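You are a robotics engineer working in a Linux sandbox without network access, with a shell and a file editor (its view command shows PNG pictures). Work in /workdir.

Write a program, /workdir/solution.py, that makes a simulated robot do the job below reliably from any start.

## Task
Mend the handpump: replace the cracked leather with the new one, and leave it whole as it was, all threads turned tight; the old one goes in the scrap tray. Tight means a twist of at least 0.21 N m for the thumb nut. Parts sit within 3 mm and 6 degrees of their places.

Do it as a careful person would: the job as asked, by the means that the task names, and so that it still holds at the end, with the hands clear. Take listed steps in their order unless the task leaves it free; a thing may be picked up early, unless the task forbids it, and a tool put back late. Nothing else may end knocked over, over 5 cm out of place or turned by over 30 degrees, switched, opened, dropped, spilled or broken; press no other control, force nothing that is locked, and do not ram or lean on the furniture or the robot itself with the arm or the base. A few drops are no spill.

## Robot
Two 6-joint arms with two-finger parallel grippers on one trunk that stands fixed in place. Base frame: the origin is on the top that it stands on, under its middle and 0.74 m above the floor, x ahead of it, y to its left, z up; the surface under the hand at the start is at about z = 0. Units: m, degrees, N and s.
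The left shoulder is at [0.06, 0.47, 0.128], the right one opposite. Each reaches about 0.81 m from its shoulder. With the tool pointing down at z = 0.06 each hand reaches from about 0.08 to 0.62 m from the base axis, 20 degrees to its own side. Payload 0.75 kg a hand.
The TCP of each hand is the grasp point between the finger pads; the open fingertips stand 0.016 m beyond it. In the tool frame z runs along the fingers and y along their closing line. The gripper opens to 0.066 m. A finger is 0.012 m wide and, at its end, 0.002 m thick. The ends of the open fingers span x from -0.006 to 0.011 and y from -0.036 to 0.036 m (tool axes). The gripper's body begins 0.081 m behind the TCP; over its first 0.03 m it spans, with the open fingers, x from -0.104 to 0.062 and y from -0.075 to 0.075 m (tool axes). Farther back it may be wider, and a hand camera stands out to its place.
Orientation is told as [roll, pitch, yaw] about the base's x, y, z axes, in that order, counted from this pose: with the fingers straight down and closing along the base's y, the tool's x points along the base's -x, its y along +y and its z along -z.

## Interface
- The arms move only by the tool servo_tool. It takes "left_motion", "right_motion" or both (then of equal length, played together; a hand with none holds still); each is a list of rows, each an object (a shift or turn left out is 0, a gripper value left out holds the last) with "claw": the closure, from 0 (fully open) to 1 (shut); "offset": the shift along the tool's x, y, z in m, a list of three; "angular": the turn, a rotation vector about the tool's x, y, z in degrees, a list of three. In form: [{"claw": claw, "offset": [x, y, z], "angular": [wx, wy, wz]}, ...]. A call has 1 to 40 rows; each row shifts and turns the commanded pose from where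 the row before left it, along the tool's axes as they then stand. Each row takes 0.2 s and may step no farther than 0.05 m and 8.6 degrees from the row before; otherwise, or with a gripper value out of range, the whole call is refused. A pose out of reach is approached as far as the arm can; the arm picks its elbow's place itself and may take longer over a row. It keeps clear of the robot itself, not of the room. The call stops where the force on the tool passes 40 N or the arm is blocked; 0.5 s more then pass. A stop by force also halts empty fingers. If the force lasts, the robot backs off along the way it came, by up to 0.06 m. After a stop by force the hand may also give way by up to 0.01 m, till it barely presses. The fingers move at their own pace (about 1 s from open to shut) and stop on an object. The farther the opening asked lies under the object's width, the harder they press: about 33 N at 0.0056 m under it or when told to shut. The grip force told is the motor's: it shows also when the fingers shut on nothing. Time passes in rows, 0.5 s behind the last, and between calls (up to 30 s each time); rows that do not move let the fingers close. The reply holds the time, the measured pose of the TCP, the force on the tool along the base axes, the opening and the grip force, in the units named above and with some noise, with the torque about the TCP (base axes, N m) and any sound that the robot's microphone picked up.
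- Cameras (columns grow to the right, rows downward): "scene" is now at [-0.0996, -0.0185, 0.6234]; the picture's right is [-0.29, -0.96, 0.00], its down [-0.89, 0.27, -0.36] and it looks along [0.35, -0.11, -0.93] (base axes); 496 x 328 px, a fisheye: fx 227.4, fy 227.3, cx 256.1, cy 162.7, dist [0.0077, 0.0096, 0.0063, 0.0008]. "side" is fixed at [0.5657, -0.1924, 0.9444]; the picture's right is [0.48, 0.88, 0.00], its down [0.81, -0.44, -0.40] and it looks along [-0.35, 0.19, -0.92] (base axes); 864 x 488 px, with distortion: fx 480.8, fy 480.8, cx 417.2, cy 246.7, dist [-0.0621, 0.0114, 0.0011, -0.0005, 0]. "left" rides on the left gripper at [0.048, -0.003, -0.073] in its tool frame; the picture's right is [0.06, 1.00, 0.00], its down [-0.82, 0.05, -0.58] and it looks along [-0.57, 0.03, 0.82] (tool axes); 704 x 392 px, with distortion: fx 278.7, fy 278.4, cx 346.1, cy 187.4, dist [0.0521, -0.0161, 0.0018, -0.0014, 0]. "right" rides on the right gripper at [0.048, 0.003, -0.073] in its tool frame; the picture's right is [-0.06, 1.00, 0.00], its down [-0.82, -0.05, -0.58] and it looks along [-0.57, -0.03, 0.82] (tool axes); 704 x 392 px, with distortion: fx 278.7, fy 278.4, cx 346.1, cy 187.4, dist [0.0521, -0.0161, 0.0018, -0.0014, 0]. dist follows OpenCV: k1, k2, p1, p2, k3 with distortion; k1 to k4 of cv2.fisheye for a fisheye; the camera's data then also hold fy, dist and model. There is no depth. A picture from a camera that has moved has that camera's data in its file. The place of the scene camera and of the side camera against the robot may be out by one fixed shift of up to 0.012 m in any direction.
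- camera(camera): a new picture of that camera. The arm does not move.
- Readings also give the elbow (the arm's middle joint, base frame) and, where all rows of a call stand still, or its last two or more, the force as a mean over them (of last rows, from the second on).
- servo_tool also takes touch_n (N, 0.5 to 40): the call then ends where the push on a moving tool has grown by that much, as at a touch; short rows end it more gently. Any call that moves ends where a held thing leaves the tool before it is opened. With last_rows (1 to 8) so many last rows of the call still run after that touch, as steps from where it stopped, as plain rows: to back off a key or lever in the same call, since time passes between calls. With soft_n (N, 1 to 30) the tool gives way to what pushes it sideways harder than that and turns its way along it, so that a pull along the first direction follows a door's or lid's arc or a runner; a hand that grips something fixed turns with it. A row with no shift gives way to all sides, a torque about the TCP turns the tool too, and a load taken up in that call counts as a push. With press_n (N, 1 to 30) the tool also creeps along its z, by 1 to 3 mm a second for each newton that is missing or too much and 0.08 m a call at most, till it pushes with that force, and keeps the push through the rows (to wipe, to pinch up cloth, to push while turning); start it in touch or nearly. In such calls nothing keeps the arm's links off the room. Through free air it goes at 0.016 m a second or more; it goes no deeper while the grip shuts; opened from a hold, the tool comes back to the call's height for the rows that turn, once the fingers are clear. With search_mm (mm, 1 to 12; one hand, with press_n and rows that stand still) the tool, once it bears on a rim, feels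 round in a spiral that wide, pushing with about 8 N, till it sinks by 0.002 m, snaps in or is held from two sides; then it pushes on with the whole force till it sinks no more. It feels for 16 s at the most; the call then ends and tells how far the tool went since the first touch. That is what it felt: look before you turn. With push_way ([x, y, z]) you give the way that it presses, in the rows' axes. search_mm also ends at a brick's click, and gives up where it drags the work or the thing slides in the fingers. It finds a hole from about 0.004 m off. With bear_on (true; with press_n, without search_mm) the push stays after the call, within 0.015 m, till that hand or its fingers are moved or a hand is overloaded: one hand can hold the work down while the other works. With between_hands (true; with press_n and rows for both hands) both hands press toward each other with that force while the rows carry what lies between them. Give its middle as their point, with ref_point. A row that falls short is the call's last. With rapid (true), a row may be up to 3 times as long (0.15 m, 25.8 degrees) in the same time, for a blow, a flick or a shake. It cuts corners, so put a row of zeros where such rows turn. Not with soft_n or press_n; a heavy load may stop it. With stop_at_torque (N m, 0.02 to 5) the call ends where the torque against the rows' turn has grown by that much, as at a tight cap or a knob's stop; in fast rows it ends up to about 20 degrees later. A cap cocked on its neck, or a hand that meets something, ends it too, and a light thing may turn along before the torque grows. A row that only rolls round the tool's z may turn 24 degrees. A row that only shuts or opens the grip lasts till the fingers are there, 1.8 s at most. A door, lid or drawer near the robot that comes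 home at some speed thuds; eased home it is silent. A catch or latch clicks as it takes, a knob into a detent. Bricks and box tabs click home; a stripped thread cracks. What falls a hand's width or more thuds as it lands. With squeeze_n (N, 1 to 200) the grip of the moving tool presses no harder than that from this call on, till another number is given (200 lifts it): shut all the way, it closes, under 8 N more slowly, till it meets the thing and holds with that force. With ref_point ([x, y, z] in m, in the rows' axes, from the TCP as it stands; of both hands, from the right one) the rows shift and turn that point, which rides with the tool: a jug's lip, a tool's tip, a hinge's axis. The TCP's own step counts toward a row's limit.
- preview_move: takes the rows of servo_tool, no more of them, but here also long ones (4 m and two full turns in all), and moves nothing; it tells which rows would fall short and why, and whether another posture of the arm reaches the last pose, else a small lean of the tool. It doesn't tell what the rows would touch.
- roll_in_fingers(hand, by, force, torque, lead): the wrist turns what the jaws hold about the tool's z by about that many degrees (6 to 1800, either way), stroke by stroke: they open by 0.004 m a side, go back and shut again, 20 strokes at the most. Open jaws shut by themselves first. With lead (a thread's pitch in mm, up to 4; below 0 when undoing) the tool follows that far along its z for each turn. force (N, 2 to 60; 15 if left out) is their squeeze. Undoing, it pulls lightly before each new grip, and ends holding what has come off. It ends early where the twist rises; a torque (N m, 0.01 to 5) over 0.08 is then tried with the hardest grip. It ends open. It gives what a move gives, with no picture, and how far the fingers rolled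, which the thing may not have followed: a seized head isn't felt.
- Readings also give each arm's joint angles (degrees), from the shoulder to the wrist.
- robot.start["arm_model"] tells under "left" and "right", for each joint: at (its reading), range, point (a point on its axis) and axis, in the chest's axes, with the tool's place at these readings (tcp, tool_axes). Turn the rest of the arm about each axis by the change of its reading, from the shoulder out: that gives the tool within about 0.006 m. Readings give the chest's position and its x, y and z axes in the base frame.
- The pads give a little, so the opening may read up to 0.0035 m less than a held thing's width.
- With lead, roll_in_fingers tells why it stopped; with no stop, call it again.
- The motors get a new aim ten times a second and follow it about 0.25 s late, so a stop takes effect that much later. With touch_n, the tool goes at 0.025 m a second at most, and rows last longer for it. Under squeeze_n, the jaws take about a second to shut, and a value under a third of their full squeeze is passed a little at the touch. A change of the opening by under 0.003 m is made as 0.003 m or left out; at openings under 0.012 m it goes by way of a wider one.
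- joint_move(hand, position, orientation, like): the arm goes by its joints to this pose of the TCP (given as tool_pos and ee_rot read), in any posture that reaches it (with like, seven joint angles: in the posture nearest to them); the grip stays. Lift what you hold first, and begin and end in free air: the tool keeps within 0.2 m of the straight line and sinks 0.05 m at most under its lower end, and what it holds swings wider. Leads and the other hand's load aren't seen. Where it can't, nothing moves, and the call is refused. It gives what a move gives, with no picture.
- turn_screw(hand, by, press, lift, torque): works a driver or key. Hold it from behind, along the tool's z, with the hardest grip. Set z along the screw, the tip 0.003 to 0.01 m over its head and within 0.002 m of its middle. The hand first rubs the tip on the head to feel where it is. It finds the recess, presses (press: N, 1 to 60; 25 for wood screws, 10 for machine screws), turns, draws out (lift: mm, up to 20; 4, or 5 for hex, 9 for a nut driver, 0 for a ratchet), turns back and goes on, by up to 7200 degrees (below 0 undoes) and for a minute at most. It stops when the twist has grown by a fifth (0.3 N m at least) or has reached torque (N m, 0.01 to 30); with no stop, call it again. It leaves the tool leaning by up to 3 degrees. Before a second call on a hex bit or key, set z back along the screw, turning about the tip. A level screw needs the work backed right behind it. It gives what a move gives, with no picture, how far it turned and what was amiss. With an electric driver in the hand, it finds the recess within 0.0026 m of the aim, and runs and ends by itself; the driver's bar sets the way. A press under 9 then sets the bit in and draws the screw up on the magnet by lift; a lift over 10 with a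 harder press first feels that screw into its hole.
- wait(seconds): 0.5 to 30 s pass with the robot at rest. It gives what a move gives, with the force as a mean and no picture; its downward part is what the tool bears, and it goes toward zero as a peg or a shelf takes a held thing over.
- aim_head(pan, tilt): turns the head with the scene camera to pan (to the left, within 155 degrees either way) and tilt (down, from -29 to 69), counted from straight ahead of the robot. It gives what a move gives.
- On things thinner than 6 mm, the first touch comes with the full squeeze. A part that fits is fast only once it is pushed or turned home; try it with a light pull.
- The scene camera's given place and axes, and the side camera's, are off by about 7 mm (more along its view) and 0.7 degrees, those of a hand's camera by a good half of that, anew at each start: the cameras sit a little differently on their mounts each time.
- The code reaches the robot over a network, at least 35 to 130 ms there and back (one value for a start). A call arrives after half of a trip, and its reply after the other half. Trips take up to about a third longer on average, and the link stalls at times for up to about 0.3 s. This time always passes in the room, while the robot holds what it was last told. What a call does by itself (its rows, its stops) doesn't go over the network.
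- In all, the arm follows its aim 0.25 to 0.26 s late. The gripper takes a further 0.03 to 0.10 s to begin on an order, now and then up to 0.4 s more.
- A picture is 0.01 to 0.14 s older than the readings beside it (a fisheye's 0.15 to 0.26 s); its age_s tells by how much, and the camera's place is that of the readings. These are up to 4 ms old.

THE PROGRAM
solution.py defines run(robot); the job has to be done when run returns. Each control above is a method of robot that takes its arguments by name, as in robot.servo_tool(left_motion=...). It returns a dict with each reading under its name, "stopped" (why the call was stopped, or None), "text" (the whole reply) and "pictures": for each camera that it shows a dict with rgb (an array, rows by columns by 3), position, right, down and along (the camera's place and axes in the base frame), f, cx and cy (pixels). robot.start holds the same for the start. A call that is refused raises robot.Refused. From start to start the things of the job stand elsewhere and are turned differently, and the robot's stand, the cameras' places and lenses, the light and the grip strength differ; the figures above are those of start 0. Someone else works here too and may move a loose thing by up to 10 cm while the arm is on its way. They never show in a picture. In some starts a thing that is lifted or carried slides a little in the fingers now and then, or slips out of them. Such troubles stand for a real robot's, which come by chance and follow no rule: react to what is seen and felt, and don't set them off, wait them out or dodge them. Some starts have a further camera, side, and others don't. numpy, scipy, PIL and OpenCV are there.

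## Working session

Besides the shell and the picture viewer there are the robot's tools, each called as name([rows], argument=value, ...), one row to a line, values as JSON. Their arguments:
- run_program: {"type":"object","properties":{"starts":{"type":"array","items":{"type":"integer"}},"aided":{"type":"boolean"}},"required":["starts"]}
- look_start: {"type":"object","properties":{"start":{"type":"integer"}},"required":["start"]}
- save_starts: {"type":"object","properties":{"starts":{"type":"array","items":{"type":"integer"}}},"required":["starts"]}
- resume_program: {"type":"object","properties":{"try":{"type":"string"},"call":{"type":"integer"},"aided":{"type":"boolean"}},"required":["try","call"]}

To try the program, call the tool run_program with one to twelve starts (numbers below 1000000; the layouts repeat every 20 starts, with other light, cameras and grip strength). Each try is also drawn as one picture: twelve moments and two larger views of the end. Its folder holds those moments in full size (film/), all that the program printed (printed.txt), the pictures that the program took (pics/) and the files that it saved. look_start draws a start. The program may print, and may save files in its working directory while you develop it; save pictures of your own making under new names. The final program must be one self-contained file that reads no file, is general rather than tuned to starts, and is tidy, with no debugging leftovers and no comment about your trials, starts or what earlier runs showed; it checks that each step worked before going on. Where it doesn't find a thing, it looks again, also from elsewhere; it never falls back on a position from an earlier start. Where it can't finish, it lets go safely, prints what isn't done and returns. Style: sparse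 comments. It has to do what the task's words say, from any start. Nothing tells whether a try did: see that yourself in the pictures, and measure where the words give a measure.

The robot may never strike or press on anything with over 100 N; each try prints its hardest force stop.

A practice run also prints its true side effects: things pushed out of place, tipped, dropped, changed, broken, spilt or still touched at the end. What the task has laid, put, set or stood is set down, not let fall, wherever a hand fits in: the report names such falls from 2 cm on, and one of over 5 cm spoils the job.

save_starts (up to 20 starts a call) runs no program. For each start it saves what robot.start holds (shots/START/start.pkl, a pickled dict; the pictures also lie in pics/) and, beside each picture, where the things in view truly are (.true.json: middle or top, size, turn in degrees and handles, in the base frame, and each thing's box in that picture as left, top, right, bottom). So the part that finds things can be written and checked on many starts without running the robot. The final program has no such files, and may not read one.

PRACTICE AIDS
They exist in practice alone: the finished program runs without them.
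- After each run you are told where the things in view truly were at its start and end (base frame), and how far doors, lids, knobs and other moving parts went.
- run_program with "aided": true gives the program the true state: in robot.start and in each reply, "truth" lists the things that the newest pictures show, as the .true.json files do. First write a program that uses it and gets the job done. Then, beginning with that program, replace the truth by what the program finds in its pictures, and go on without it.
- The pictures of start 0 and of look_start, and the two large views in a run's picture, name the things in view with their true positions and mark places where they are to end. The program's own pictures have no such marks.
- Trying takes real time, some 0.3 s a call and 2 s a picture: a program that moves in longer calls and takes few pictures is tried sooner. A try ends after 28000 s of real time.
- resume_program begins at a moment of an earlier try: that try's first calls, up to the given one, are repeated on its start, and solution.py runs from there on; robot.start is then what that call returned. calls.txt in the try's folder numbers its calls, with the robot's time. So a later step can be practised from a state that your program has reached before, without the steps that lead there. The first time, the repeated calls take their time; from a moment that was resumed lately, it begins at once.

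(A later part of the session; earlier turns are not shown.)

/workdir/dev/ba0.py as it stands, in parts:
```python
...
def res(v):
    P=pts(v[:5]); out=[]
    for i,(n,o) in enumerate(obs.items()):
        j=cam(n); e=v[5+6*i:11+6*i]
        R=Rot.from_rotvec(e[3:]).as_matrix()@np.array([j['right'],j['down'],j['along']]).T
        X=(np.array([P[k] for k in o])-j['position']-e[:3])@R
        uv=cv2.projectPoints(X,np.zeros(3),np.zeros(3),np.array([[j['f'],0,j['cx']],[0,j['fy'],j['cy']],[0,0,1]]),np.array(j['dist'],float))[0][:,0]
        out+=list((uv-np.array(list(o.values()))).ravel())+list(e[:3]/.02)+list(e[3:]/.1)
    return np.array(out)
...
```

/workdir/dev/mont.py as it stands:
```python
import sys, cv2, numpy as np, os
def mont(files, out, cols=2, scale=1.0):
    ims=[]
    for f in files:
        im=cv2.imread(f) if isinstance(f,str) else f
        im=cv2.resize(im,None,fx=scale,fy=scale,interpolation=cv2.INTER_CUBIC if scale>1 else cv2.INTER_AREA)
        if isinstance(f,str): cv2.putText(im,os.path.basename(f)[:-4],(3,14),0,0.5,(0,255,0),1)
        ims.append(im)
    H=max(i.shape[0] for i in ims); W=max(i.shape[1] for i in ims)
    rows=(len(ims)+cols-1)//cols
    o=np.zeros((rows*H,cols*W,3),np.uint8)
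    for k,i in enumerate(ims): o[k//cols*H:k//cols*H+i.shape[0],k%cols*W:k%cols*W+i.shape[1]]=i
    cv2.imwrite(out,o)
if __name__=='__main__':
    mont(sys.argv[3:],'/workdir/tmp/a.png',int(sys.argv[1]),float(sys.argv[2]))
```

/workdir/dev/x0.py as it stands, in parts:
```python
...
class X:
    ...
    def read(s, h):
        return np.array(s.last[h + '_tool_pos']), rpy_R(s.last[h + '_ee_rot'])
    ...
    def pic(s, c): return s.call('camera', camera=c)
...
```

View /workdir/tmp/a.png

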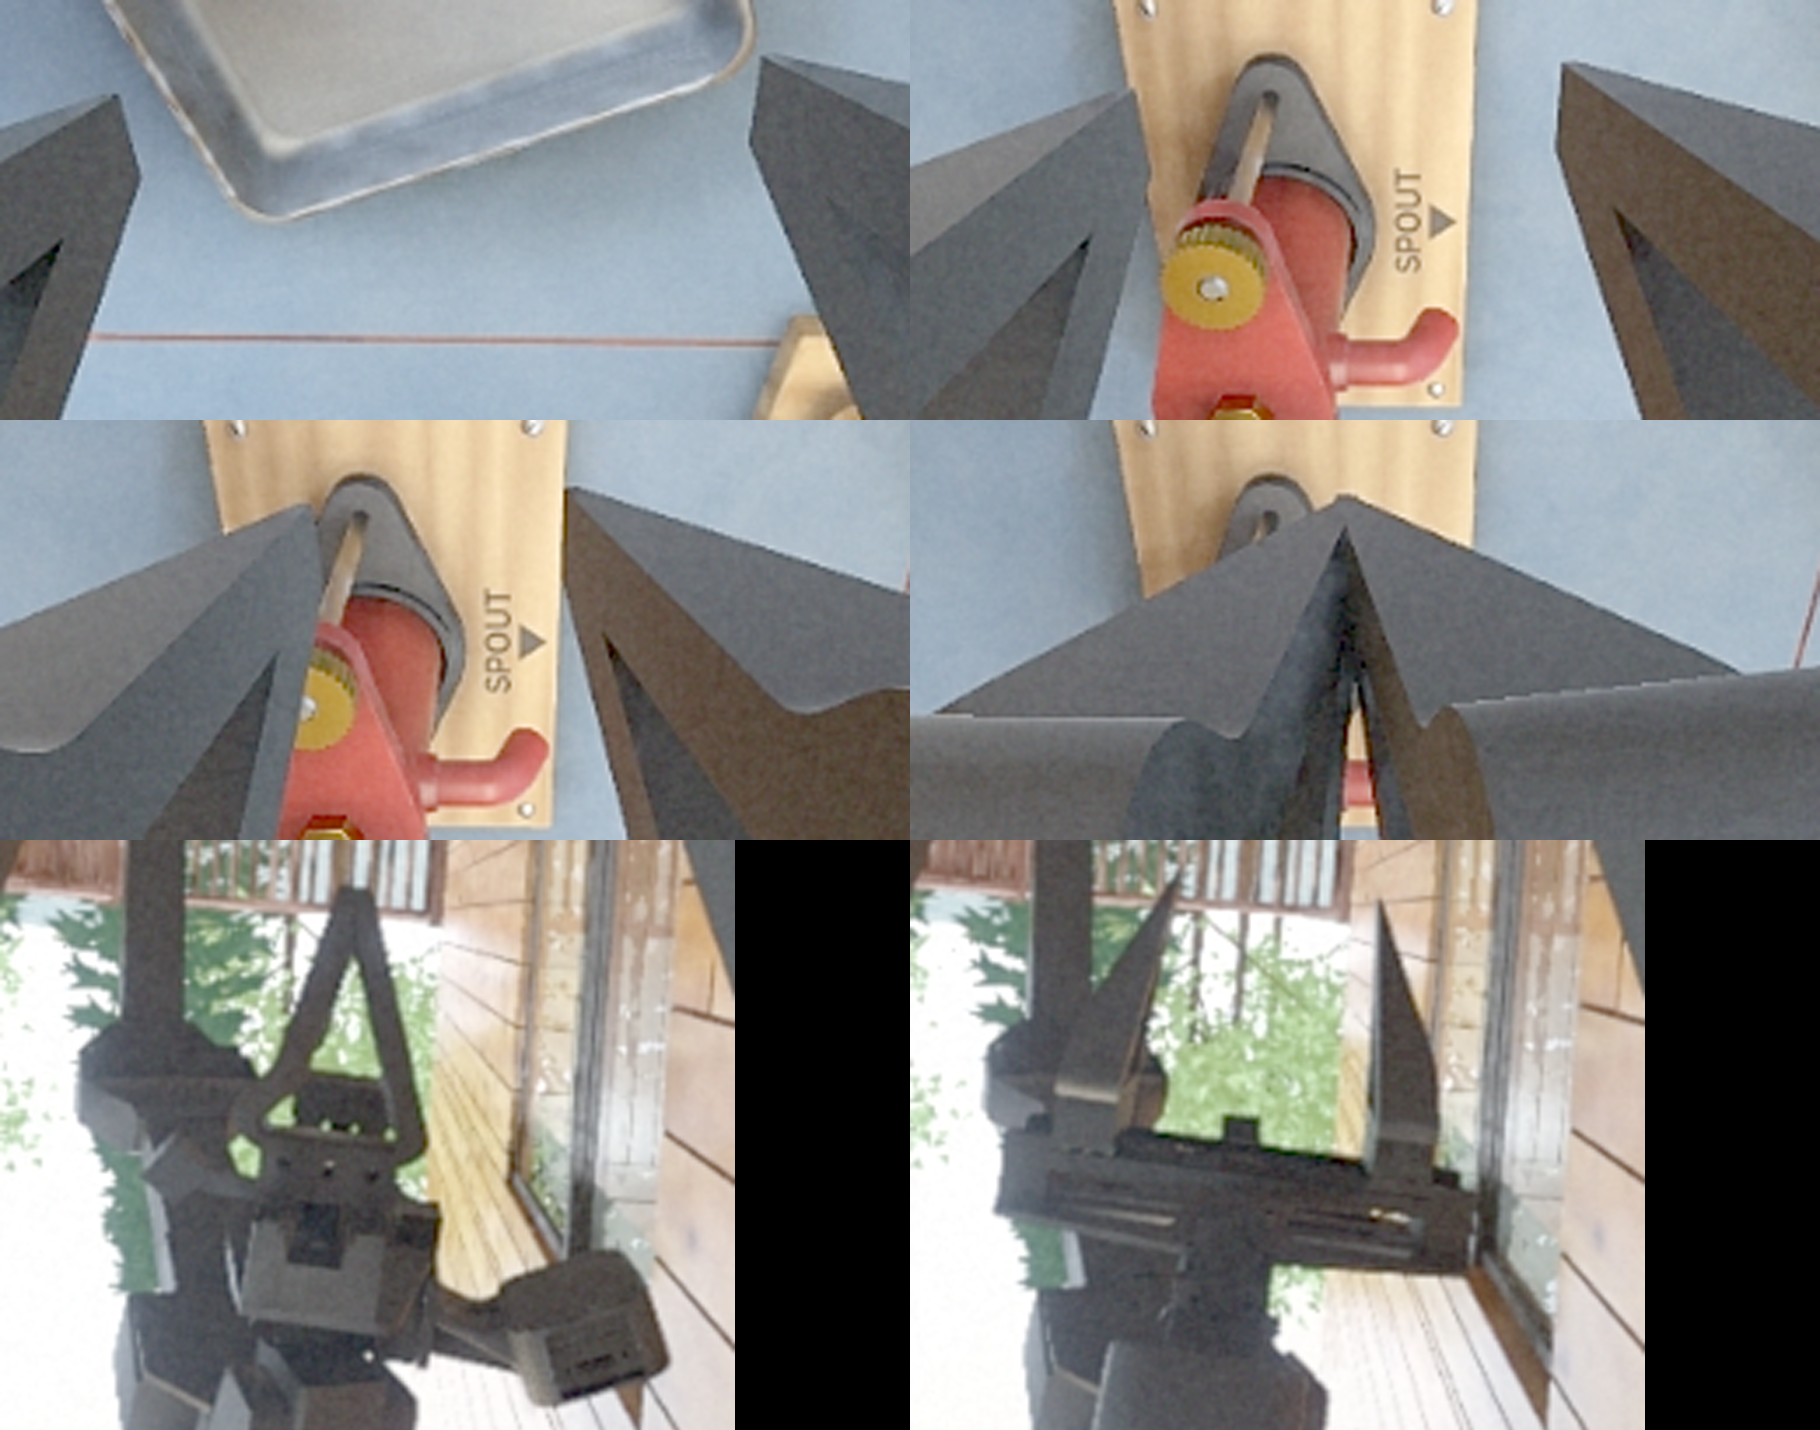

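```bash
mkdir -p /workdir/src && cd /workdir && cat > src/a_base.py <<'EOF'
"""Mends the handpump: strips it, changes the leather and builds it up again.

The arms are soft and their readings are off, so every grip and every fit is steered by the hand's
camera: a solid model of the pump and its parts is fitted to the edges in the picture.
"""
import itertools

import cv2
import numpy as np
from scipy.spatial import ConvexHull
from scipy.spatial.transform import Rotation

X, Y, Z = np.eye(3)
DOWN = np.diag([-1.0, 1.0, -1.0])
HANDS = ('left', 'right')


class Trouble(Exception):
    """A step that could not be done."""


# ---------------------------------------------------------------- poses (4 x 4, metres, degrees)

def rot(vector):
    return Rotation.from_rotvec(np.radians(vector)).as_matrix()


def rotvec(matrix):
    return np.degrees(Rotation.from_matrix(matrix[:3, :3]).as_rotvec())


def pose(place=(0, 0, 0), turn=np.eye(3)):
    out = np.eye(4)
    out[:3, :3], out[:3, 3] = turn[:3, :3], place
    return out


def inv(frame):
    return pose(-frame[:3, :3].T @ frame[:3, 3], frame[:3, :3].T)


def apply(frame, points):
    return np.asarray(points, float) @ frame[:3, :3].T + frame[:3, 3]


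def shifted(frame, shift):
    return pose(frame[:3, 3] + shift, frame)


def nudged(frame, step):
    """The frame shifted by step[:3] and turned about its own origin by step[3:], in the outer axes."""
    return pose(frame[:3, 3] + step[:3], rot(step[3:]) @ frame[:3, :3])


def gap(goal, frame):
    return np.r_[goal[:3, 3] - frame[:3, 3], rotvec(goal[:3, :3] @ frame[:3, :3].T)]


def norm(vector):
    return float(np.linalg.norm(vector))


def unit(vectors):
    return vectors / np.maximum(np.linalg.norm(vectors, axis=-1, keepdims=True), 1e-12)


def tilt(frame):
    return float(np.degrees(np.arccos(min(1.0, abs(frame[2, 2])))))


def heading(vector):
    return float(np.degrees(np.arctan2(vector[1], vector[0])))


def wrap(angle):
    return (angle + 180) % 360 - 180


def spread(shift, turn):
    """Standard deviations of a pose from mm and degrees, each one number or three."""
    return np.r_[np.ones(3) * shift / 1000, np.ones(3) * turn]

EOF
cat > dev/vis0.py <<'EOF'

# ---------------------------------------------------------------- solids

COLOURS = {'table': (100, 130, 165), 'wood': (210, 160, 100), 'red': (160, 45, 38), 'iron': (58, 56, 56),
           'brass': (175, 130, 40), 'knurl': (95, 62, 22), 'steel': (105, 100, 98), 'leather': (210, 140, 70),
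           'cracked': (80, 52, 35), 'tin': (150, 152, 158), 'finger': (35, 35, 36), 'bore': (50, 35, 20)}


class Solid:
    """A convex outline drawn out along z. `edges` names those to fit: top, bottom, sides."""

    def __init__(self, outline, z0, z1, colour, edges='tbs', frame=np.eye(4), side=None):
        self.outline, self.z, self.edges, self.frame = np.array(outline, float), (z0, z1), edges, frame
        self.colours = np.array([COLOURS[side or colour], COLOURS[colour]], float)
        along = unit(np.roll(self.outline, -1, 0) - self.outline)
        self.normals = np.c_[along[:, 1], -along[:, 0]]
        self.offsets = (self.normals * self.outline).sum(1)

    def hit(self, eye, rays):
        """Distance along each ray to the solid (inf for a miss), and whether it meets an end face."""
        back = inv(self.frame)
        eye, rays = apply(back, eye), rays @ back[:3, :3].T
        speed = np.c_[rays[:, :2] @ self.normals.T, -rays[:, 2], rays[:, 2]]
        room = np.r_[self.offsets - self.normals @ eye[:2], eye[2] - self.z[0], self.z[1] - eye[2]]
        reach = room / np.where(np.abs(speed) < 1e-9, 1e-9, speed)
        enter = np.where(speed < 0, reach, -np.inf)
        near, far = enter.max(1), np.where(speed >= 0, reach, np.inf).min(1)
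        return np.where((near <= far) & (near > 0), near, np.inf), enter.argmax(1) >= len(self.normals)

    def at(self, index, height):
        corner = np.floor(index).astype(int)
        part = (index - corner)[:, None]
        flat = self.outline[corner % len(self.outline)] * (1 - part) + self.outline[(corner + 1) % len(self.outline)] * part
        return apply(self.frame, np.c_[flat, self.z[0] + height * (self.z[1] - self.z[0])])

    def samples(self, eye, pitch):
        """Places (outline index, height) and directions of points on the edges that may show from eye."""
        eye = apply(inv(self.frame), eye)
        front = self.normals @ eye[:2] > self.offsets
        pitch *= norm(eye - [*self.outline.mean(0), np.clip(eye[2], *self.z)])
        run = np.r_[0, np.cumsum(np.linalg.norm(np.roll(self.outline, -1, 0) - self.outline, axis=1))]
        count = int(np.clip(run[-1] / pitch, 10, 160))
        ring = np.interp((np.arange(count) + 0.5) / count * run[-1], run, np.arange(len(run)))
        found = [np.zeros((0, 5))]
        for height, name, open_face in ((1, 't', eye[2] > self.z[1]), (0, 'b', eye[2] < self.z[0])):
            if name in self.edges:
                index = ring[front[ring.astype(int)] | open_face]
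                normal = self.normals[index.astype(int)]
                found.append(np.c_[index, index * 0 + height, -normal[:, 1], normal[:, 0], index * 0])
        if 's' in self.edges:
            count = int((self.z[1] - self.z[0]) / pitch)
            for corner in np.flatnonzero(front != np.roll(front, 1)):
                found.append(np.c_[np.full(count, corner), (np.arange(count) + 0.5) / max(count, 1), np.tile(Z, (count, 1))])
        found = np.vstack(found)
        return found[:, 0], found[:, 1], found[:, 2:] @ self.frame[:3, :3].T


def circle(radius, x=0.0, y=0.0, count=36):
    angle = np.arange(count) * 2 * np.pi / count
    radius /= np.sqrt(np.cos(np.pi / count))
    return np.c_[x + radius * np.cos(angle), y + radius * np.sin(angle)]


def box(x0, x1, y0, y1):
    return [(x0, y0), (x1, y0), (x1, y1), (x0, y1)]


def lozenge(middle, end):
    """Outline of a flange: a round middle and a round ear at each stud."""
    bend = np.arcsin((middle - end) / STUD_Y)
    arcs = [(middle, 0, -bend, bend), (end, STUD_Y, bend, np.pi - bend),
            (middle, 0, np.pi - bend, np.pi + bend), (end, -STUD_Y, np.pi + bend, 2 * np.pi - bend)]
    return np.array([(radius * np.cos(a), y + radius * np.sin(a))
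                     for radius, y, first, last in arcs for a in np.linspace(first, last, 11 if y else 6)])


STUD_Y = 0.064

# ---------------------------------------------------------------- pictures

class Picture:
    def __init__(self, shot):
        axes = np.array([shot['right'], shot['down'], shot['along']], float).T
        self.told = pose(shot['position'], Rotation.from_matrix(axes).as_matrix())
        self.rgb = np.asarray(shot['rgb'])[..., :3]
        self.focal = np.array([shot['f'], shot.get('fy', shot['f'])])
        self.centre = np.array([shot['cx'], shot['cy']])
        self.dist = np.r_[np.asarray(shot.get('dist', []), float), np.zeros(5)][:5]
        self.fisheye = shot.get('model') == 'fisheye'
        self.size = np.array(self.rgb.shape[1::-1])
        smooth = cv2.GaussianBlur(self.rgb.astype(np.float32), (0, 0), 0.7)
        self.smooth = smooth * np.float32(125 / np.percentile(smooth.mean(2), 75))

    def bend(self, flat):
        square = (flat ** 2).sum(-1, keepdims=True)
        if self.fisheye:
            angle = np.arctan(np.sqrt(square))
            return unit(flat) * angle * np.polyval([*self.dist[3::-1], 1], angle ** 2)
        k1, k2, p1, p2, k3 = self.dist
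        skew = np.array([p2, p1])
        capped = np.minimum(square, 3.0)
        return flat * (1 + capped * (k1 + capped * (k2 + capped * k3)) + 2 * (flat @ skew)[..., None]) + capped * skew

    def pixels(self, points):
        """Pixels of points given in the camera's frame."""
        return self.bend(points[..., :2] / np.maximum(points[..., 2:], 1e-3)) * self.focal + self.centre

    def rays(self, pixels):
        bent = (np.asarray(pixels, float) - self.centre) / self.focal
        if self.fisheye:
            size = angle = np.linalg.norm(bent, axis=-1, keepdims=True)
            for _ in range(8):
                angle = size / np.polyval([*self.dist[3::-1], 1], angle ** 2)
            return np.concatenate([unit(bent) * np.sin(angle), np.cos(angle)], -1)
        flat = bent
        for _ in range(6):
            flat = flat + bent - self.bend(flat)
        return unit(np.concatenate([flat, np.ones_like(flat[..., :1])], -1))

    def inside(self, pixels, margin=3):
        return ((pixels > margin) & (pixels < self.size - 1 - margin)).all(-1)

    def colour(self, pixels):
        pixels = np.asarray(pixels, np.float32)
        return cv2.remap(self.smooth, pixels[..., 0], pixels[..., 1], cv2.INTER_LINEAR, borderMode=cv2.BORDER_REPLICATE)


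def cast(bodies, rays):
    """Depth, colour and number of the first solid that each ray meets. bodies: (solids, pose in the camera)."""
    depth, which = np.full(len(rays), np.inf), np.full(len(rays), -1)
    colour = np.tile(np.array(COLOURS['table'], float), (len(rays), 1))
    number = 0
    for solids, frame in bodies:
        eye, local = inv(frame)[:3, 3], rays @ frame[:3, :3]
        for solid in solids:
            reach, end = solid.hit(eye, local)
            nearer = reach < depth
            depth[nearer], which[nearer], colour[nearer] = reach[nearer], number, solid.colours[end[nearer].astype(int)]
            number += 1
    return depth, colour, which


class Edges:
    """The points on a body's edges that show in a picture, with the change of colour to expect across each."""

    def __init__(self, picture, solids, frame, others, blind, spacing=4.0):
        eye = inv(frame)[:3, 3]
        rows = [np.zeros((0, 9))]
        for number, solid in enumerate(solids):
            index, height, way = solid.samples(eye, spacing / picture.focal[0])
            rows.append(np.c_[solid.at(index, height), way, index * 0 + number, index, height])
        rows = np.vstack(rows)
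        seen = apply(frame, rows[:, :3])
        keep = picture.inside(picture.pixels(seen)) & (seen[:, 2] > 0.02)
        rows, seen = rows[keep], seen[keep]
        pixels = picture.pixels(seen)
        along = unit(picture.pixels(apply(frame, rows[:, :3] + 1e-4 * rows[:, 3:6])) - pixels)
        normals = along[:, ::-1] * [1, -1]
        rays = picture.rays(np.vstack([pixels - 1.2 * normals, pixels + 1.2 * normals]))
        depth, colour, which = (np.array(np.split(a, 2)) for a in cast([(solids, frame)] + others, rays))
        own = which == rows[:, 6]
        clear = own | (depth > np.linalg.norm(seen, axis=1) - 0.004)
        keep = own.any(0) & clear.all(0) & ~blind(pixels)
        self.points, self.normals, self.rows = rows[keep, :3], normals[keep], rows[keep, 6:]
        self.change = (colour[1] - colour[0])[keep]
        self.signed = np.linalg.norm(self.change, axis=1) > 45

    def profiles(self, picture, pixels, reach):
        """Edge strength along each normal, from -reach to reach in half pixels."""
        steps = np.arange(-2 * reach - 1, 2 * reach + 2) / 2
        spots = pixels[:, None] + steps[:, None] * self.normals[:, None]
        side = self.normals[:, None, ::-1] * [1, -1]
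        colour = sum(picture.colour(spots + k * side) for k in (-1, 0, 1)) / 3
        slope = colour[:, 2:] - colour[:, :-2]
        signed = np.maximum((slope * unit(self.change)[:, None]).sum(-1), 0)
        strength = np.where(self.signed[:, None], signed, 0.6 * np.linalg.norm(slope, axis=-1))
        return strength * picture.inside(spots[:, 1:-1], 0)

    def match(self, picture, pixels, reach):
        """Offset to the best edge near each point, and its weight."""
        strength = self.profiles(picture, pixels, reach)
        steps = np.arange(-2 * reach, 2 * reach + 1) / 2
        peaks = (strength[:, 1:-1] >= strength[:, 2:]) & (strength[:, 1:-1] > strength[:, :-2])
        score = peaks * strength[:, 1:-1] * np.exp(-0.5 * (steps[1:-1] / (0.7 * reach)) ** 2)
        best, rows = score.argmax(1) + 1, np.arange(len(pixels))
        before, top, after = (strength[rows, best + k] for k in (-1, 0, 1))
        offset = steps[best] + 0.25 * np.clip((after - before) / np.maximum(2 * top - before - after, 1e-6), -2, 2)
        return offset, (score.max(1) > 0) * np.clip((top - 4) / 12, 0, 1)


def draw(picture, edges, frame, im=None, scale=2):
    if im is None:
        im = cv2.resize(picture.rgb[..., ::-1].copy(), None, fx=scale, fy=scale, interpolation=cv2.INTER_CUBIC)
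    if len(edges.points):
        px = picture.pixels(apply(frame, edges.points))
        off, w = edges.match(picture, px, 3)
        for p, o, k in zip(px, off, w):
            c = (0, 255, 0) if k > 0.3 and abs(o) < 0.7 else (255, 0, 255) if k > 0.3 else (255, 255, 0)
            cv2.circle(im, tuple(np.round(((p + 0.5) * scale - 0.5) * 16).astype(int)), 14, c, -1, cv2.LINE_AA, 4)
    return im


class Fit:
    """Fits the unknown `frame` so that a body's edges fall on the picture's.

    place(frame) gives the body's pose in the camera, others(frame) the other bodies there; `sigma`
    is how far each of the frame's six values (see nudged) may be off.
    """

    def __init__(self, picture, solids, frame, sigma, place, others=lambda frame: [], blind=None):
        self.picture, self.solids, self.start, self.sigma = picture, solids, frame, np.asarray(sigma)
        self.place, self.others = place, others
        self.blind = blind or (lambda pixels: np.zeros(len(pixels), bool))
        self.frame, self.support, self.count, self.error = frame, 0.0, 0, self.sigma
        results = [self.refine(step) for step in self.guesses()]
        results = [r for r in results if r]
        if results:
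            _, self.step, self.support, self.count, self.error, self.edges = max(results, key=lambda r: r[0])
            self.frame = nudged(frame, self.step * self.sigma)

    def linear(self, edges, step):
        def pixels(at):
            return self.picture.pixels(apply(self.place(nudged(self.start, at * self.sigma)), edges.points))
        now = pixels(step)
        return now, np.stack([(pixels(step + 0.01 * axis) - now) / 0.01 for axis in np.eye(6)], -1)

    def find_edges(self, step, spacing=4.0):
        frame = nudged(self.start, step * self.sigma)
        return Edges(self.picture, self.solids, self.place(frame), self.others(frame), self.blind, spacing)

    def guesses(self):
        """Likely steps, from a random search that narrows down on ever sharper edge profiles."""
        rng = np.random.default_rng(0)
        edges = self.find_edges(np.zeros(6), 6.0)
        if len(edges.points) < 8:
            return []
        pixels, slope = self.linear(edges, np.zeros(6))
        wide = float(np.median(np.linalg.norm(slope, axis=(1, 2))))
        if wide < 1.5:
            return [np.zeros(6)]
        dx, dy = (cv2.Sobel(self.picture.smooth, cv2.CV_32F, *k, scale=1 / 8) for k in ((1, 0), (0, 1)))
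        ways = np.round(np.arctan2(edges.normals[:, 1], edges.normals[:, 0]) / (np.pi / 8)).astype(int) % 8
        both = np.sqrt((dx ** 2 + dy ** 2).sum(-1))
        maps = []
        for way in np.arange(8) * np.pi / 8:
            across = np.linalg.norm(dx * np.float32(np.cos(way)) + dy * np.float32(np.sin(way)), axis=-1)
            maps.append((across / (both + 1e-3)) ** 8 * np.clip((both - 3) / 15, 0, 1))
        steps = rng.normal(size=(3000, 6)) * 1.2
        blur = max(wide / 5, 1.5)
        for _ in range(7):
            soft = np.array([cv2.GaussianBlur(m, (0, 0), blur) - cv2.GaussianBlur(m, (0, 0), 3 * blur) for m in maps]) * blur
            spots = np.round(pixels + np.einsum('nij,kj->kni', slope, steps, optimize=True)).astype(int)
            u, v = np.clip(spots[..., 0], 0, soft.shape[2] - 1), np.clip(spots[..., 1], 0, soft.shape[1] - 1)
            score = soft[ways, v, u].mean(1) - 0.004 * (steps ** 2).sum(1)
            order = np.argsort(-score)
            best = []
            for k in order[:400]:
                if all(np.abs(spots[k] - spots[j]).mean() > 1.2 * blur for j in best):
                    best.append(k)
                    if len(best) == 12:
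                        break
            best = steps[best]
            if blur <= 1.5:
                break
            flat = np.einsum('nij,ni->nj', slope, edges.normals)
            cover = np.linalg.inv(flat.T @ flat / len(flat) / (1.3 * blur) ** 2 + np.eye(6) * 2)
            steps = np.repeat(best, 150, 0) + rng.multivariate_normal(np.zeros(6), cover / 2, 150 * len(best))
            blur = max(blur * 0.6, 1.5)
        return [np.zeros(6)] + list(best[:3])

    def refine(self, step):
        for reach, fresh in ((6, True), (4, False), (3, True), (2, False), (2, False)):
            if fresh:
                edges = self.find_edges(step)
                if len(edges.points) < 8:
                    return None
            pixels, slope = self.linear(edges, step)
            offset, weight = edges.match(self.picture, pixels, reach)
            slope = np.einsum('nij,ni->nj', slope, edges.normals)
            change = np.zeros(6)
            for _ in range(6):
                robust = weight / (1 + ((offset - slope @ change) / (0.25 * reach)) ** 2) ** 2
                known = (slope.T * robust) @ slope / 1.5 ** 2 + np.eye(6)
                change = np.linalg.solve(known, (slope.T * robust) @ offset / 1.5 ** 2 - step)
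            step = step + change
        good = weight * np.exp(-0.5 * ((offset - slope @ change) / 0.7) ** 2)
        support = float(good[edges.signed].mean()) if edges.signed.any() else 0.0
        error = np.sqrt(np.diag(np.linalg.inv(known))) * self.sigma
        return good.sum() - 0.3 * len(good) - 0.5 * step @ step, step, support, int(good.sum()), error, edges
EOF
cat > dev/calib.py <<'EOF'
import sys, pickle, json, time, glob
exec(open('/workdir/src/a_base.py').read()); exec(open('/workdir/dev/vis0.py').read())
sys.path.insert(0,'/workdir/dev')
from mont import mont
np.set_printoptions(precision=4, suppress=True, linewidth=170)
def tool(r,h): return pose(r[h+'_tool_pos'], Rotation.from_euler('xyz', r[h+'_ee_rot'], degrees=True).as_matrix()@DOWN)
def shots(run):
    L=pickle.load(open(f'/workdir/runs/{run}/log.pkl','rb')); last=None; out=[]
    for i,(n,kw,r) in enumerate(L):
        if 'left_tool_pos' in r: last=r
        for c,p in r.get('pictures',{}).items():
            if c in HANDS: out.append(dict(i=i,hand=c,pic=Picture(p),read=last,truth=r.get('truth')))
    return out
FING=np.array([(.0065,0,.016),(-.006,0,.016),(.0065,.002,.016),(-.006,.002,.016),(.029,.002,-.037),(.036,.002,-.048),(.036,.002,-.062),(.029,.018,-.037),(.036,.022,-.048),(.036,.022,-.062),(-.024,.002,-.065),(-.024,.022,-.065),(.02,.002,-.08),(.02,.022,-.08)])
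def finger_blind(pic,cam_in_tool,w,grow=4):
    m=np.zeros(pic.rgb.shape[:2],np.uint8)
    for s in (-1,1):
        P=(FING+[0,w/2,0])*[1,s,1]
        for part in ([0,1,2,3,4,7,10,11],[4,5,6,7,8,9,10,11,12,13]):
            c=apply(inv(cam_in_tool),P[part]); c[:,2]=np.maximum(c[:,2],.005)
            cv2.fillConvexPoly(m,cv2.convexHull(np.clip(pic.pixels(c),-3000,3000).astype(np.int32)),1)
    m=cv2.dilate(m,cv2.getStructuringElement(cv2.MORPH_ELLIPSE,(2*grow+1,)*2))
    f=lambda px: m[np.clip(px[:,1].astype(int),0,m.shape[0]-1),np.clip(px[:,0].astype(int),0,m.shape[1]-1)]>0
    f.mask=m
    return f
ALONG_X=pose((0,0,0),rot([0,90,0]))
def pump(d):
    S=[Solid(box(d['bx0'],d['bx1'],-d['by'],d['by']),0,d['bz'],'wood'),
       Solid(lozenge(d['fm'],d['fe']),d['bz'],d['fz'],'iron'),
       Solid(circle(d['ring']),d['fz'],d['ringz'],'iron',''),
       Solid(circle(d['br']),d['fz'],d['tz0'],'red','s'),
       Solid(lozenge(d['tm'],d['te']),d['tz0'],d['tz1'],'red'),
       Solid(circle(.011,count=12),d['tz1'],.15,'brass',''),
       Solid(circle(.003,count=12),.15,.17,'brass',''),
       Solid(circle(d['hr']),-d['hl'],d['hl'],'wood','s',shifted(ALONG_X,[0,0,d['hz']])),
       Solid(box(-.074,-.025,-.009,.009),.085,.12,'red','')]
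    for s in (-1,1):
        S+=[Solid(circle(d['sr'],0,s*STUD_Y),d['fz'],d['tz0'],'steel','s'),
            Solid(circle(d['nr'],0,s*STUD_Y),d['nz'],.158,'brass','ts',side='knurl'),
            Solid(circle(.01,0,s*STUD_Y),.142,d['nz'],'knurl','')]
        for x in (0,1):
            S.append(Solid(circle(d['scr'],(d['bx0']+d['m'],d['bx1']-d['m'])[x],s*(d['by']-d['m']),16),d['bz'],d['bz']+.001,'tin',''))
    return S
D=dict(bx0=-.078,bx1=.062,by=.11,bz=.016,fm=.04,fe=.015,fz=.026,ring=.036,ringz=.032,br=.029,tz0=.132,tz1=.142,tm=.0315,te=.015,hr=.008,hl=.032,hz=.17,sr=.004,nr=.015,nz=.146,m=.012,scr=.004)
def bundle(views, model, D, free, rounds=(6,4,3,2,2,2), prior=0.004):
    """views: dict(pic, cam (pose in body frame), blind)"""
    D=dict(D); D0=dict(D)
    for reach in rounds:
        S=model(D); Sd=[model({**D,k:D[k]+1e-4}) for k in free]
        n=len(free); H=np.eye(n)/prior**2; g=np.array([(D0[k]-D[k])/prior**2 for k in free]); parts=[]; rs=[]
        for v in views:
            e=Edges(v['pic'],S,inv(v['cam']),[],v['blind'])
            def pts(SS):
                P=np.zeros_like(e.points)
                for k in np.unique(e.rows[:,0]).astype(int):
                    m=e.rows[:,0]==k; P[m]=SS[k].at(e.rows[m,1],e.rows[m,2])
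                return P
            pr=lambda cam,P:(v['pic'].pixels(apply(inv(cam),P))*e.normals).sum(1)
            b=pr(v['cam'],e.points)
            Jd=np.array([(pr(v['cam'],pts(s))-b)/1e-4 for s in Sd]).T
            sg=spread(10,3)
            Jc=np.array([(pr(nudged(v['cam'],a*sg*.01),e.points)-b)/.01 for a in np.eye(6)]).T
            off,w=e.match(v['pic'],v['pic'].pixels(apply(inv(v['cam']),e.points)),reach)
            w=w/(1+(off/(.35*reach))**2)**2; rs.append(off[w>.2])
            A=(Jc.T*w)@Jc+np.eye(6); B=(Jc.T*w)@Jd; a=(Jc.T*w)@off
            H+=(Jd.T*w)@Jd-B.T@np.linalg.solve(A,B); g+=(Jd.T*w)@off-B.T@np.linalg.solve(A,a); parts.append((A,B,a))
        dd=np.linalg.solve(H,g)
        for k,x in zip(free,dd): D[k]+=x
        for v,(A,B,a) in zip(views,parts): v['cam']=nudged(v['cam'],np.linalg.solve(A,a-B@dd)*sg)
        print(reach,'rms',np.concatenate(rs).std().round(3),len(np.concatenate(rs)))
    print({k:round(float(D[k]),4) for k in D})
    return D
EOF
cat > dev/c1.py <<'EOF'
exec(open('/workdir/dev/calib.py').read())
V=shots('003_start1')[:40]
P=pose((.275,.1,0)); S=pump(D); ims=[]; views=[]
for v in V:
    h=v['hand']; pic=v['pic']; T=tool(v['read'],h); M=inv(T)@pic.told
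    v['blind']=finger_blind(pic,M,v['read'][h+'_grip_width'],12)
    t=time.time()
    f=Fit(pic,S,inv(P)@pic.told,spread(6,2.5),inv,blind=v['blind'])
    print(v['i'],h,round(f.support,2),f.count,gap(f.frame,f.start)*[1e3,1e3,1e3,1,1,1],round(time.time()-t,1))
    if f.count>60 and f.support>.3: v['cam']=f.frame; views.append(v)
D=bundle(views,pump,D,[k for k in D if k not in('ring','ringz','m','scr','hl','nz')])
pickle.dump(D,open('tmp/D.pkl','wb'))
S=pump(D)
ims=[draw(v['pic'],Edges(v['pic'],S,inv(v['cam']),[],v['blind']),inv(v['cam']))[:,300:1100] for v in views[2::5]]
mont(ims[:6],'tmp/a.png',3,0.8)
EOF
python3 dev/c1.py
```

```text
0 right 0.58 131 [-6.3365  1.3557  5.4669 -0.225  -3.1256  0.8301] 0.4
0 left 0.67 96 [1.4342 3.254  0.7718 1.6961 0.2872 0.2033] 0.3
3 left 0.54 233 [ 1.5347  3.2479  0.0801  2.0764 -0.1674  0.2548] 0.4
5 left 0.49 266 [ 0.8275  7.4777  0.8614  1.2584 -0.6241  0.212 ] 0.4
7 left 0.6 305 [ 4.4363  3.7423  0.0355  1.9094 -0.2048  0.3825] 0.4
9 left 0.56 195 [6.2032 2.0213 3.1126 2.125  0.4843 0.6091] 0.3
11 left 0.61 206 [ 4.6237  4.8759 -0.67    1.2906 -0.306   0.7852] 0.3
13 left 0.63 211 [ 1.0582  3.0198 -0.5011  0.692   0.196   0.2871] 0.3
15 left 0.62 174 [ 1.9241  0.7009  1.2986  1.0529  1.5238 -0.1749] 0.4
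17 left 0.58 291 [0.531  3.5089 1.1659 0.8995 0.2665 0.3498] 0.3
19 left 0.58 264 [1.9365 3.8712 1.45   1.064  0.1236 0.229 ] 0.3
21 left 0.53 283 [1.1475 2.3845 1.2316 0.9776 0.5936 0.3296] 0.3
23 left 0.6 321 [ 3.4731  2.2139  3.0801  0.7876  1.0007 -0.0392] 0.3
25 left 0.63 214 [ 4.761   3.5132 -1.7167  0.3002  1.4709  0.0815] 0.3
27 left 0.58 300 [2.8031 2.2933 2.9033 0.7643 0.9383 0.0757] 0.3
29 left 0.68 214 [ 2.1371  3.1086  2.9347  1.2049 -0.0776  0.4002] 0.4
31 left 0.71 218 [ 2.0077  2.718   2.9177  1.2139 -0.0693  0.4533] 0.3
33 left 0.66 121 [ 0.8895  6.9631  2.4717  1.0546 -0.0658  0.6515] 0.3
35 left 0.45 174 [ 4.3511  3.5352 -1.3422  2.1426  0.4085  0.071 ] 0.3
37 left 0.57 180 [-0.4415  2.5561  2.8869  2.1417 -0.4439 -0.3632] 0.3
39 left 0.49 209 [4.3494 3.9279 0.4013 1.7276 1.0904 0.1558] 0.4
41 left 0.52 210 [1.9797 4.9771 2.4904 1.9003 0.0427 0.03  ] 0.4
43 left 0.63 184 [4.3573 1.289  0.0833 1.5574 1.5415 0.0593] 0.3
45 right 0.63 155 [-3.6686  0.2357  4.6924 -0.2199 -3.5205  1.5793] 0.3
47 right 0.58 249 [-2.4518  2.018   4.7948 -0.3637 -3.7207  2.2034] 0.3
49 right 0.59 288 [-1.9743  3.708   2.9721  0.0582 -3.5117  2.5795] 0.3
51 right 0.57 199 [ 0.4107  6.3482  4.7167 -0.3082 -2.7768  3.7659] 0.3
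53 right 0.66 214 [ 1.0128  4.8022 -3.1646  0.3809 -3.2218  3.8784] 0.3
55 right 0.58 267 [-1.6381  4.4797  5.7659 -1.2945 -4.0551  3.2421] 0.3
57 right 0.61 212 [-1.2827  4.5678  4.9361 -1.0807 -4.1298  3.7559] 0.3
59 right 0.81 34 [-0.7575  3.3402  1.0911 -0.3163 -1.202   4.342 ] 0.3
61 right 0.64 147 [-0.7138  0.0183  6.3611 -0.7154 -2.9243  4.448 ] 0.3
63 right 0.53 203 [-2.0719  0.3163  4.232  -0.5234 -3.4698  2.7757] 0.3
65 right 0.59 308 [-3.5749  2.8939  7.5936 -0.627  -3.6003  1.523 ] 0.4
67 right 0.59 251 [-3.0968  3.029   8.4811 -1.2588 -4.0461  1.6257] 0.3
69 right 0.65 143 [-4.8796  3.1     8.7233 -1.2591 -3.9562  1.6038] 0.3
71 right 0.56 232 [-3.5338  3.5653  2.5315 -0.1339 -3.5845  1.8887] 0.3
73 right 0.66 56 [ 4.178   8.5248 -4.9868 -0.8119 -2.6443  3.3181] 0.3
75 right 0.0 0 [0. 0. 0. 0. 0. 0.] 0.0
77 right 0.72 116 [ 1.5912  2.551   0.6712 -0.6501 -2.7012  1.9147] 0.3
6 rms 0.831 11601
4 rms 0.492 11774
3 rms 0.368 11535
2 rms 0.284 11058
2 rms 0.275 11244
2 rms 0.269 11344
{'bx0': -0.08, 'bx1': 0.0599, 'by': 0.1101, 'bz': 0.0165, 'fm': 0.0397, 'fe': 0.0147, 'fz': 0.0283, 'ring': 0.036, 'ringz': 0.032, 'br': 0.029, 'tz0': 0.1324, 'tz1': 0.1414, 'tm': 0.0308, 'te': 0.0146, 'hr': 0.0091, 'hl': 0.032, 'hz': 0.1702, 'sr': 0.0038, 'nr': 0.0148, 'nz': 0.146, 'm': 0.012, 'scr': 0.004}
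```

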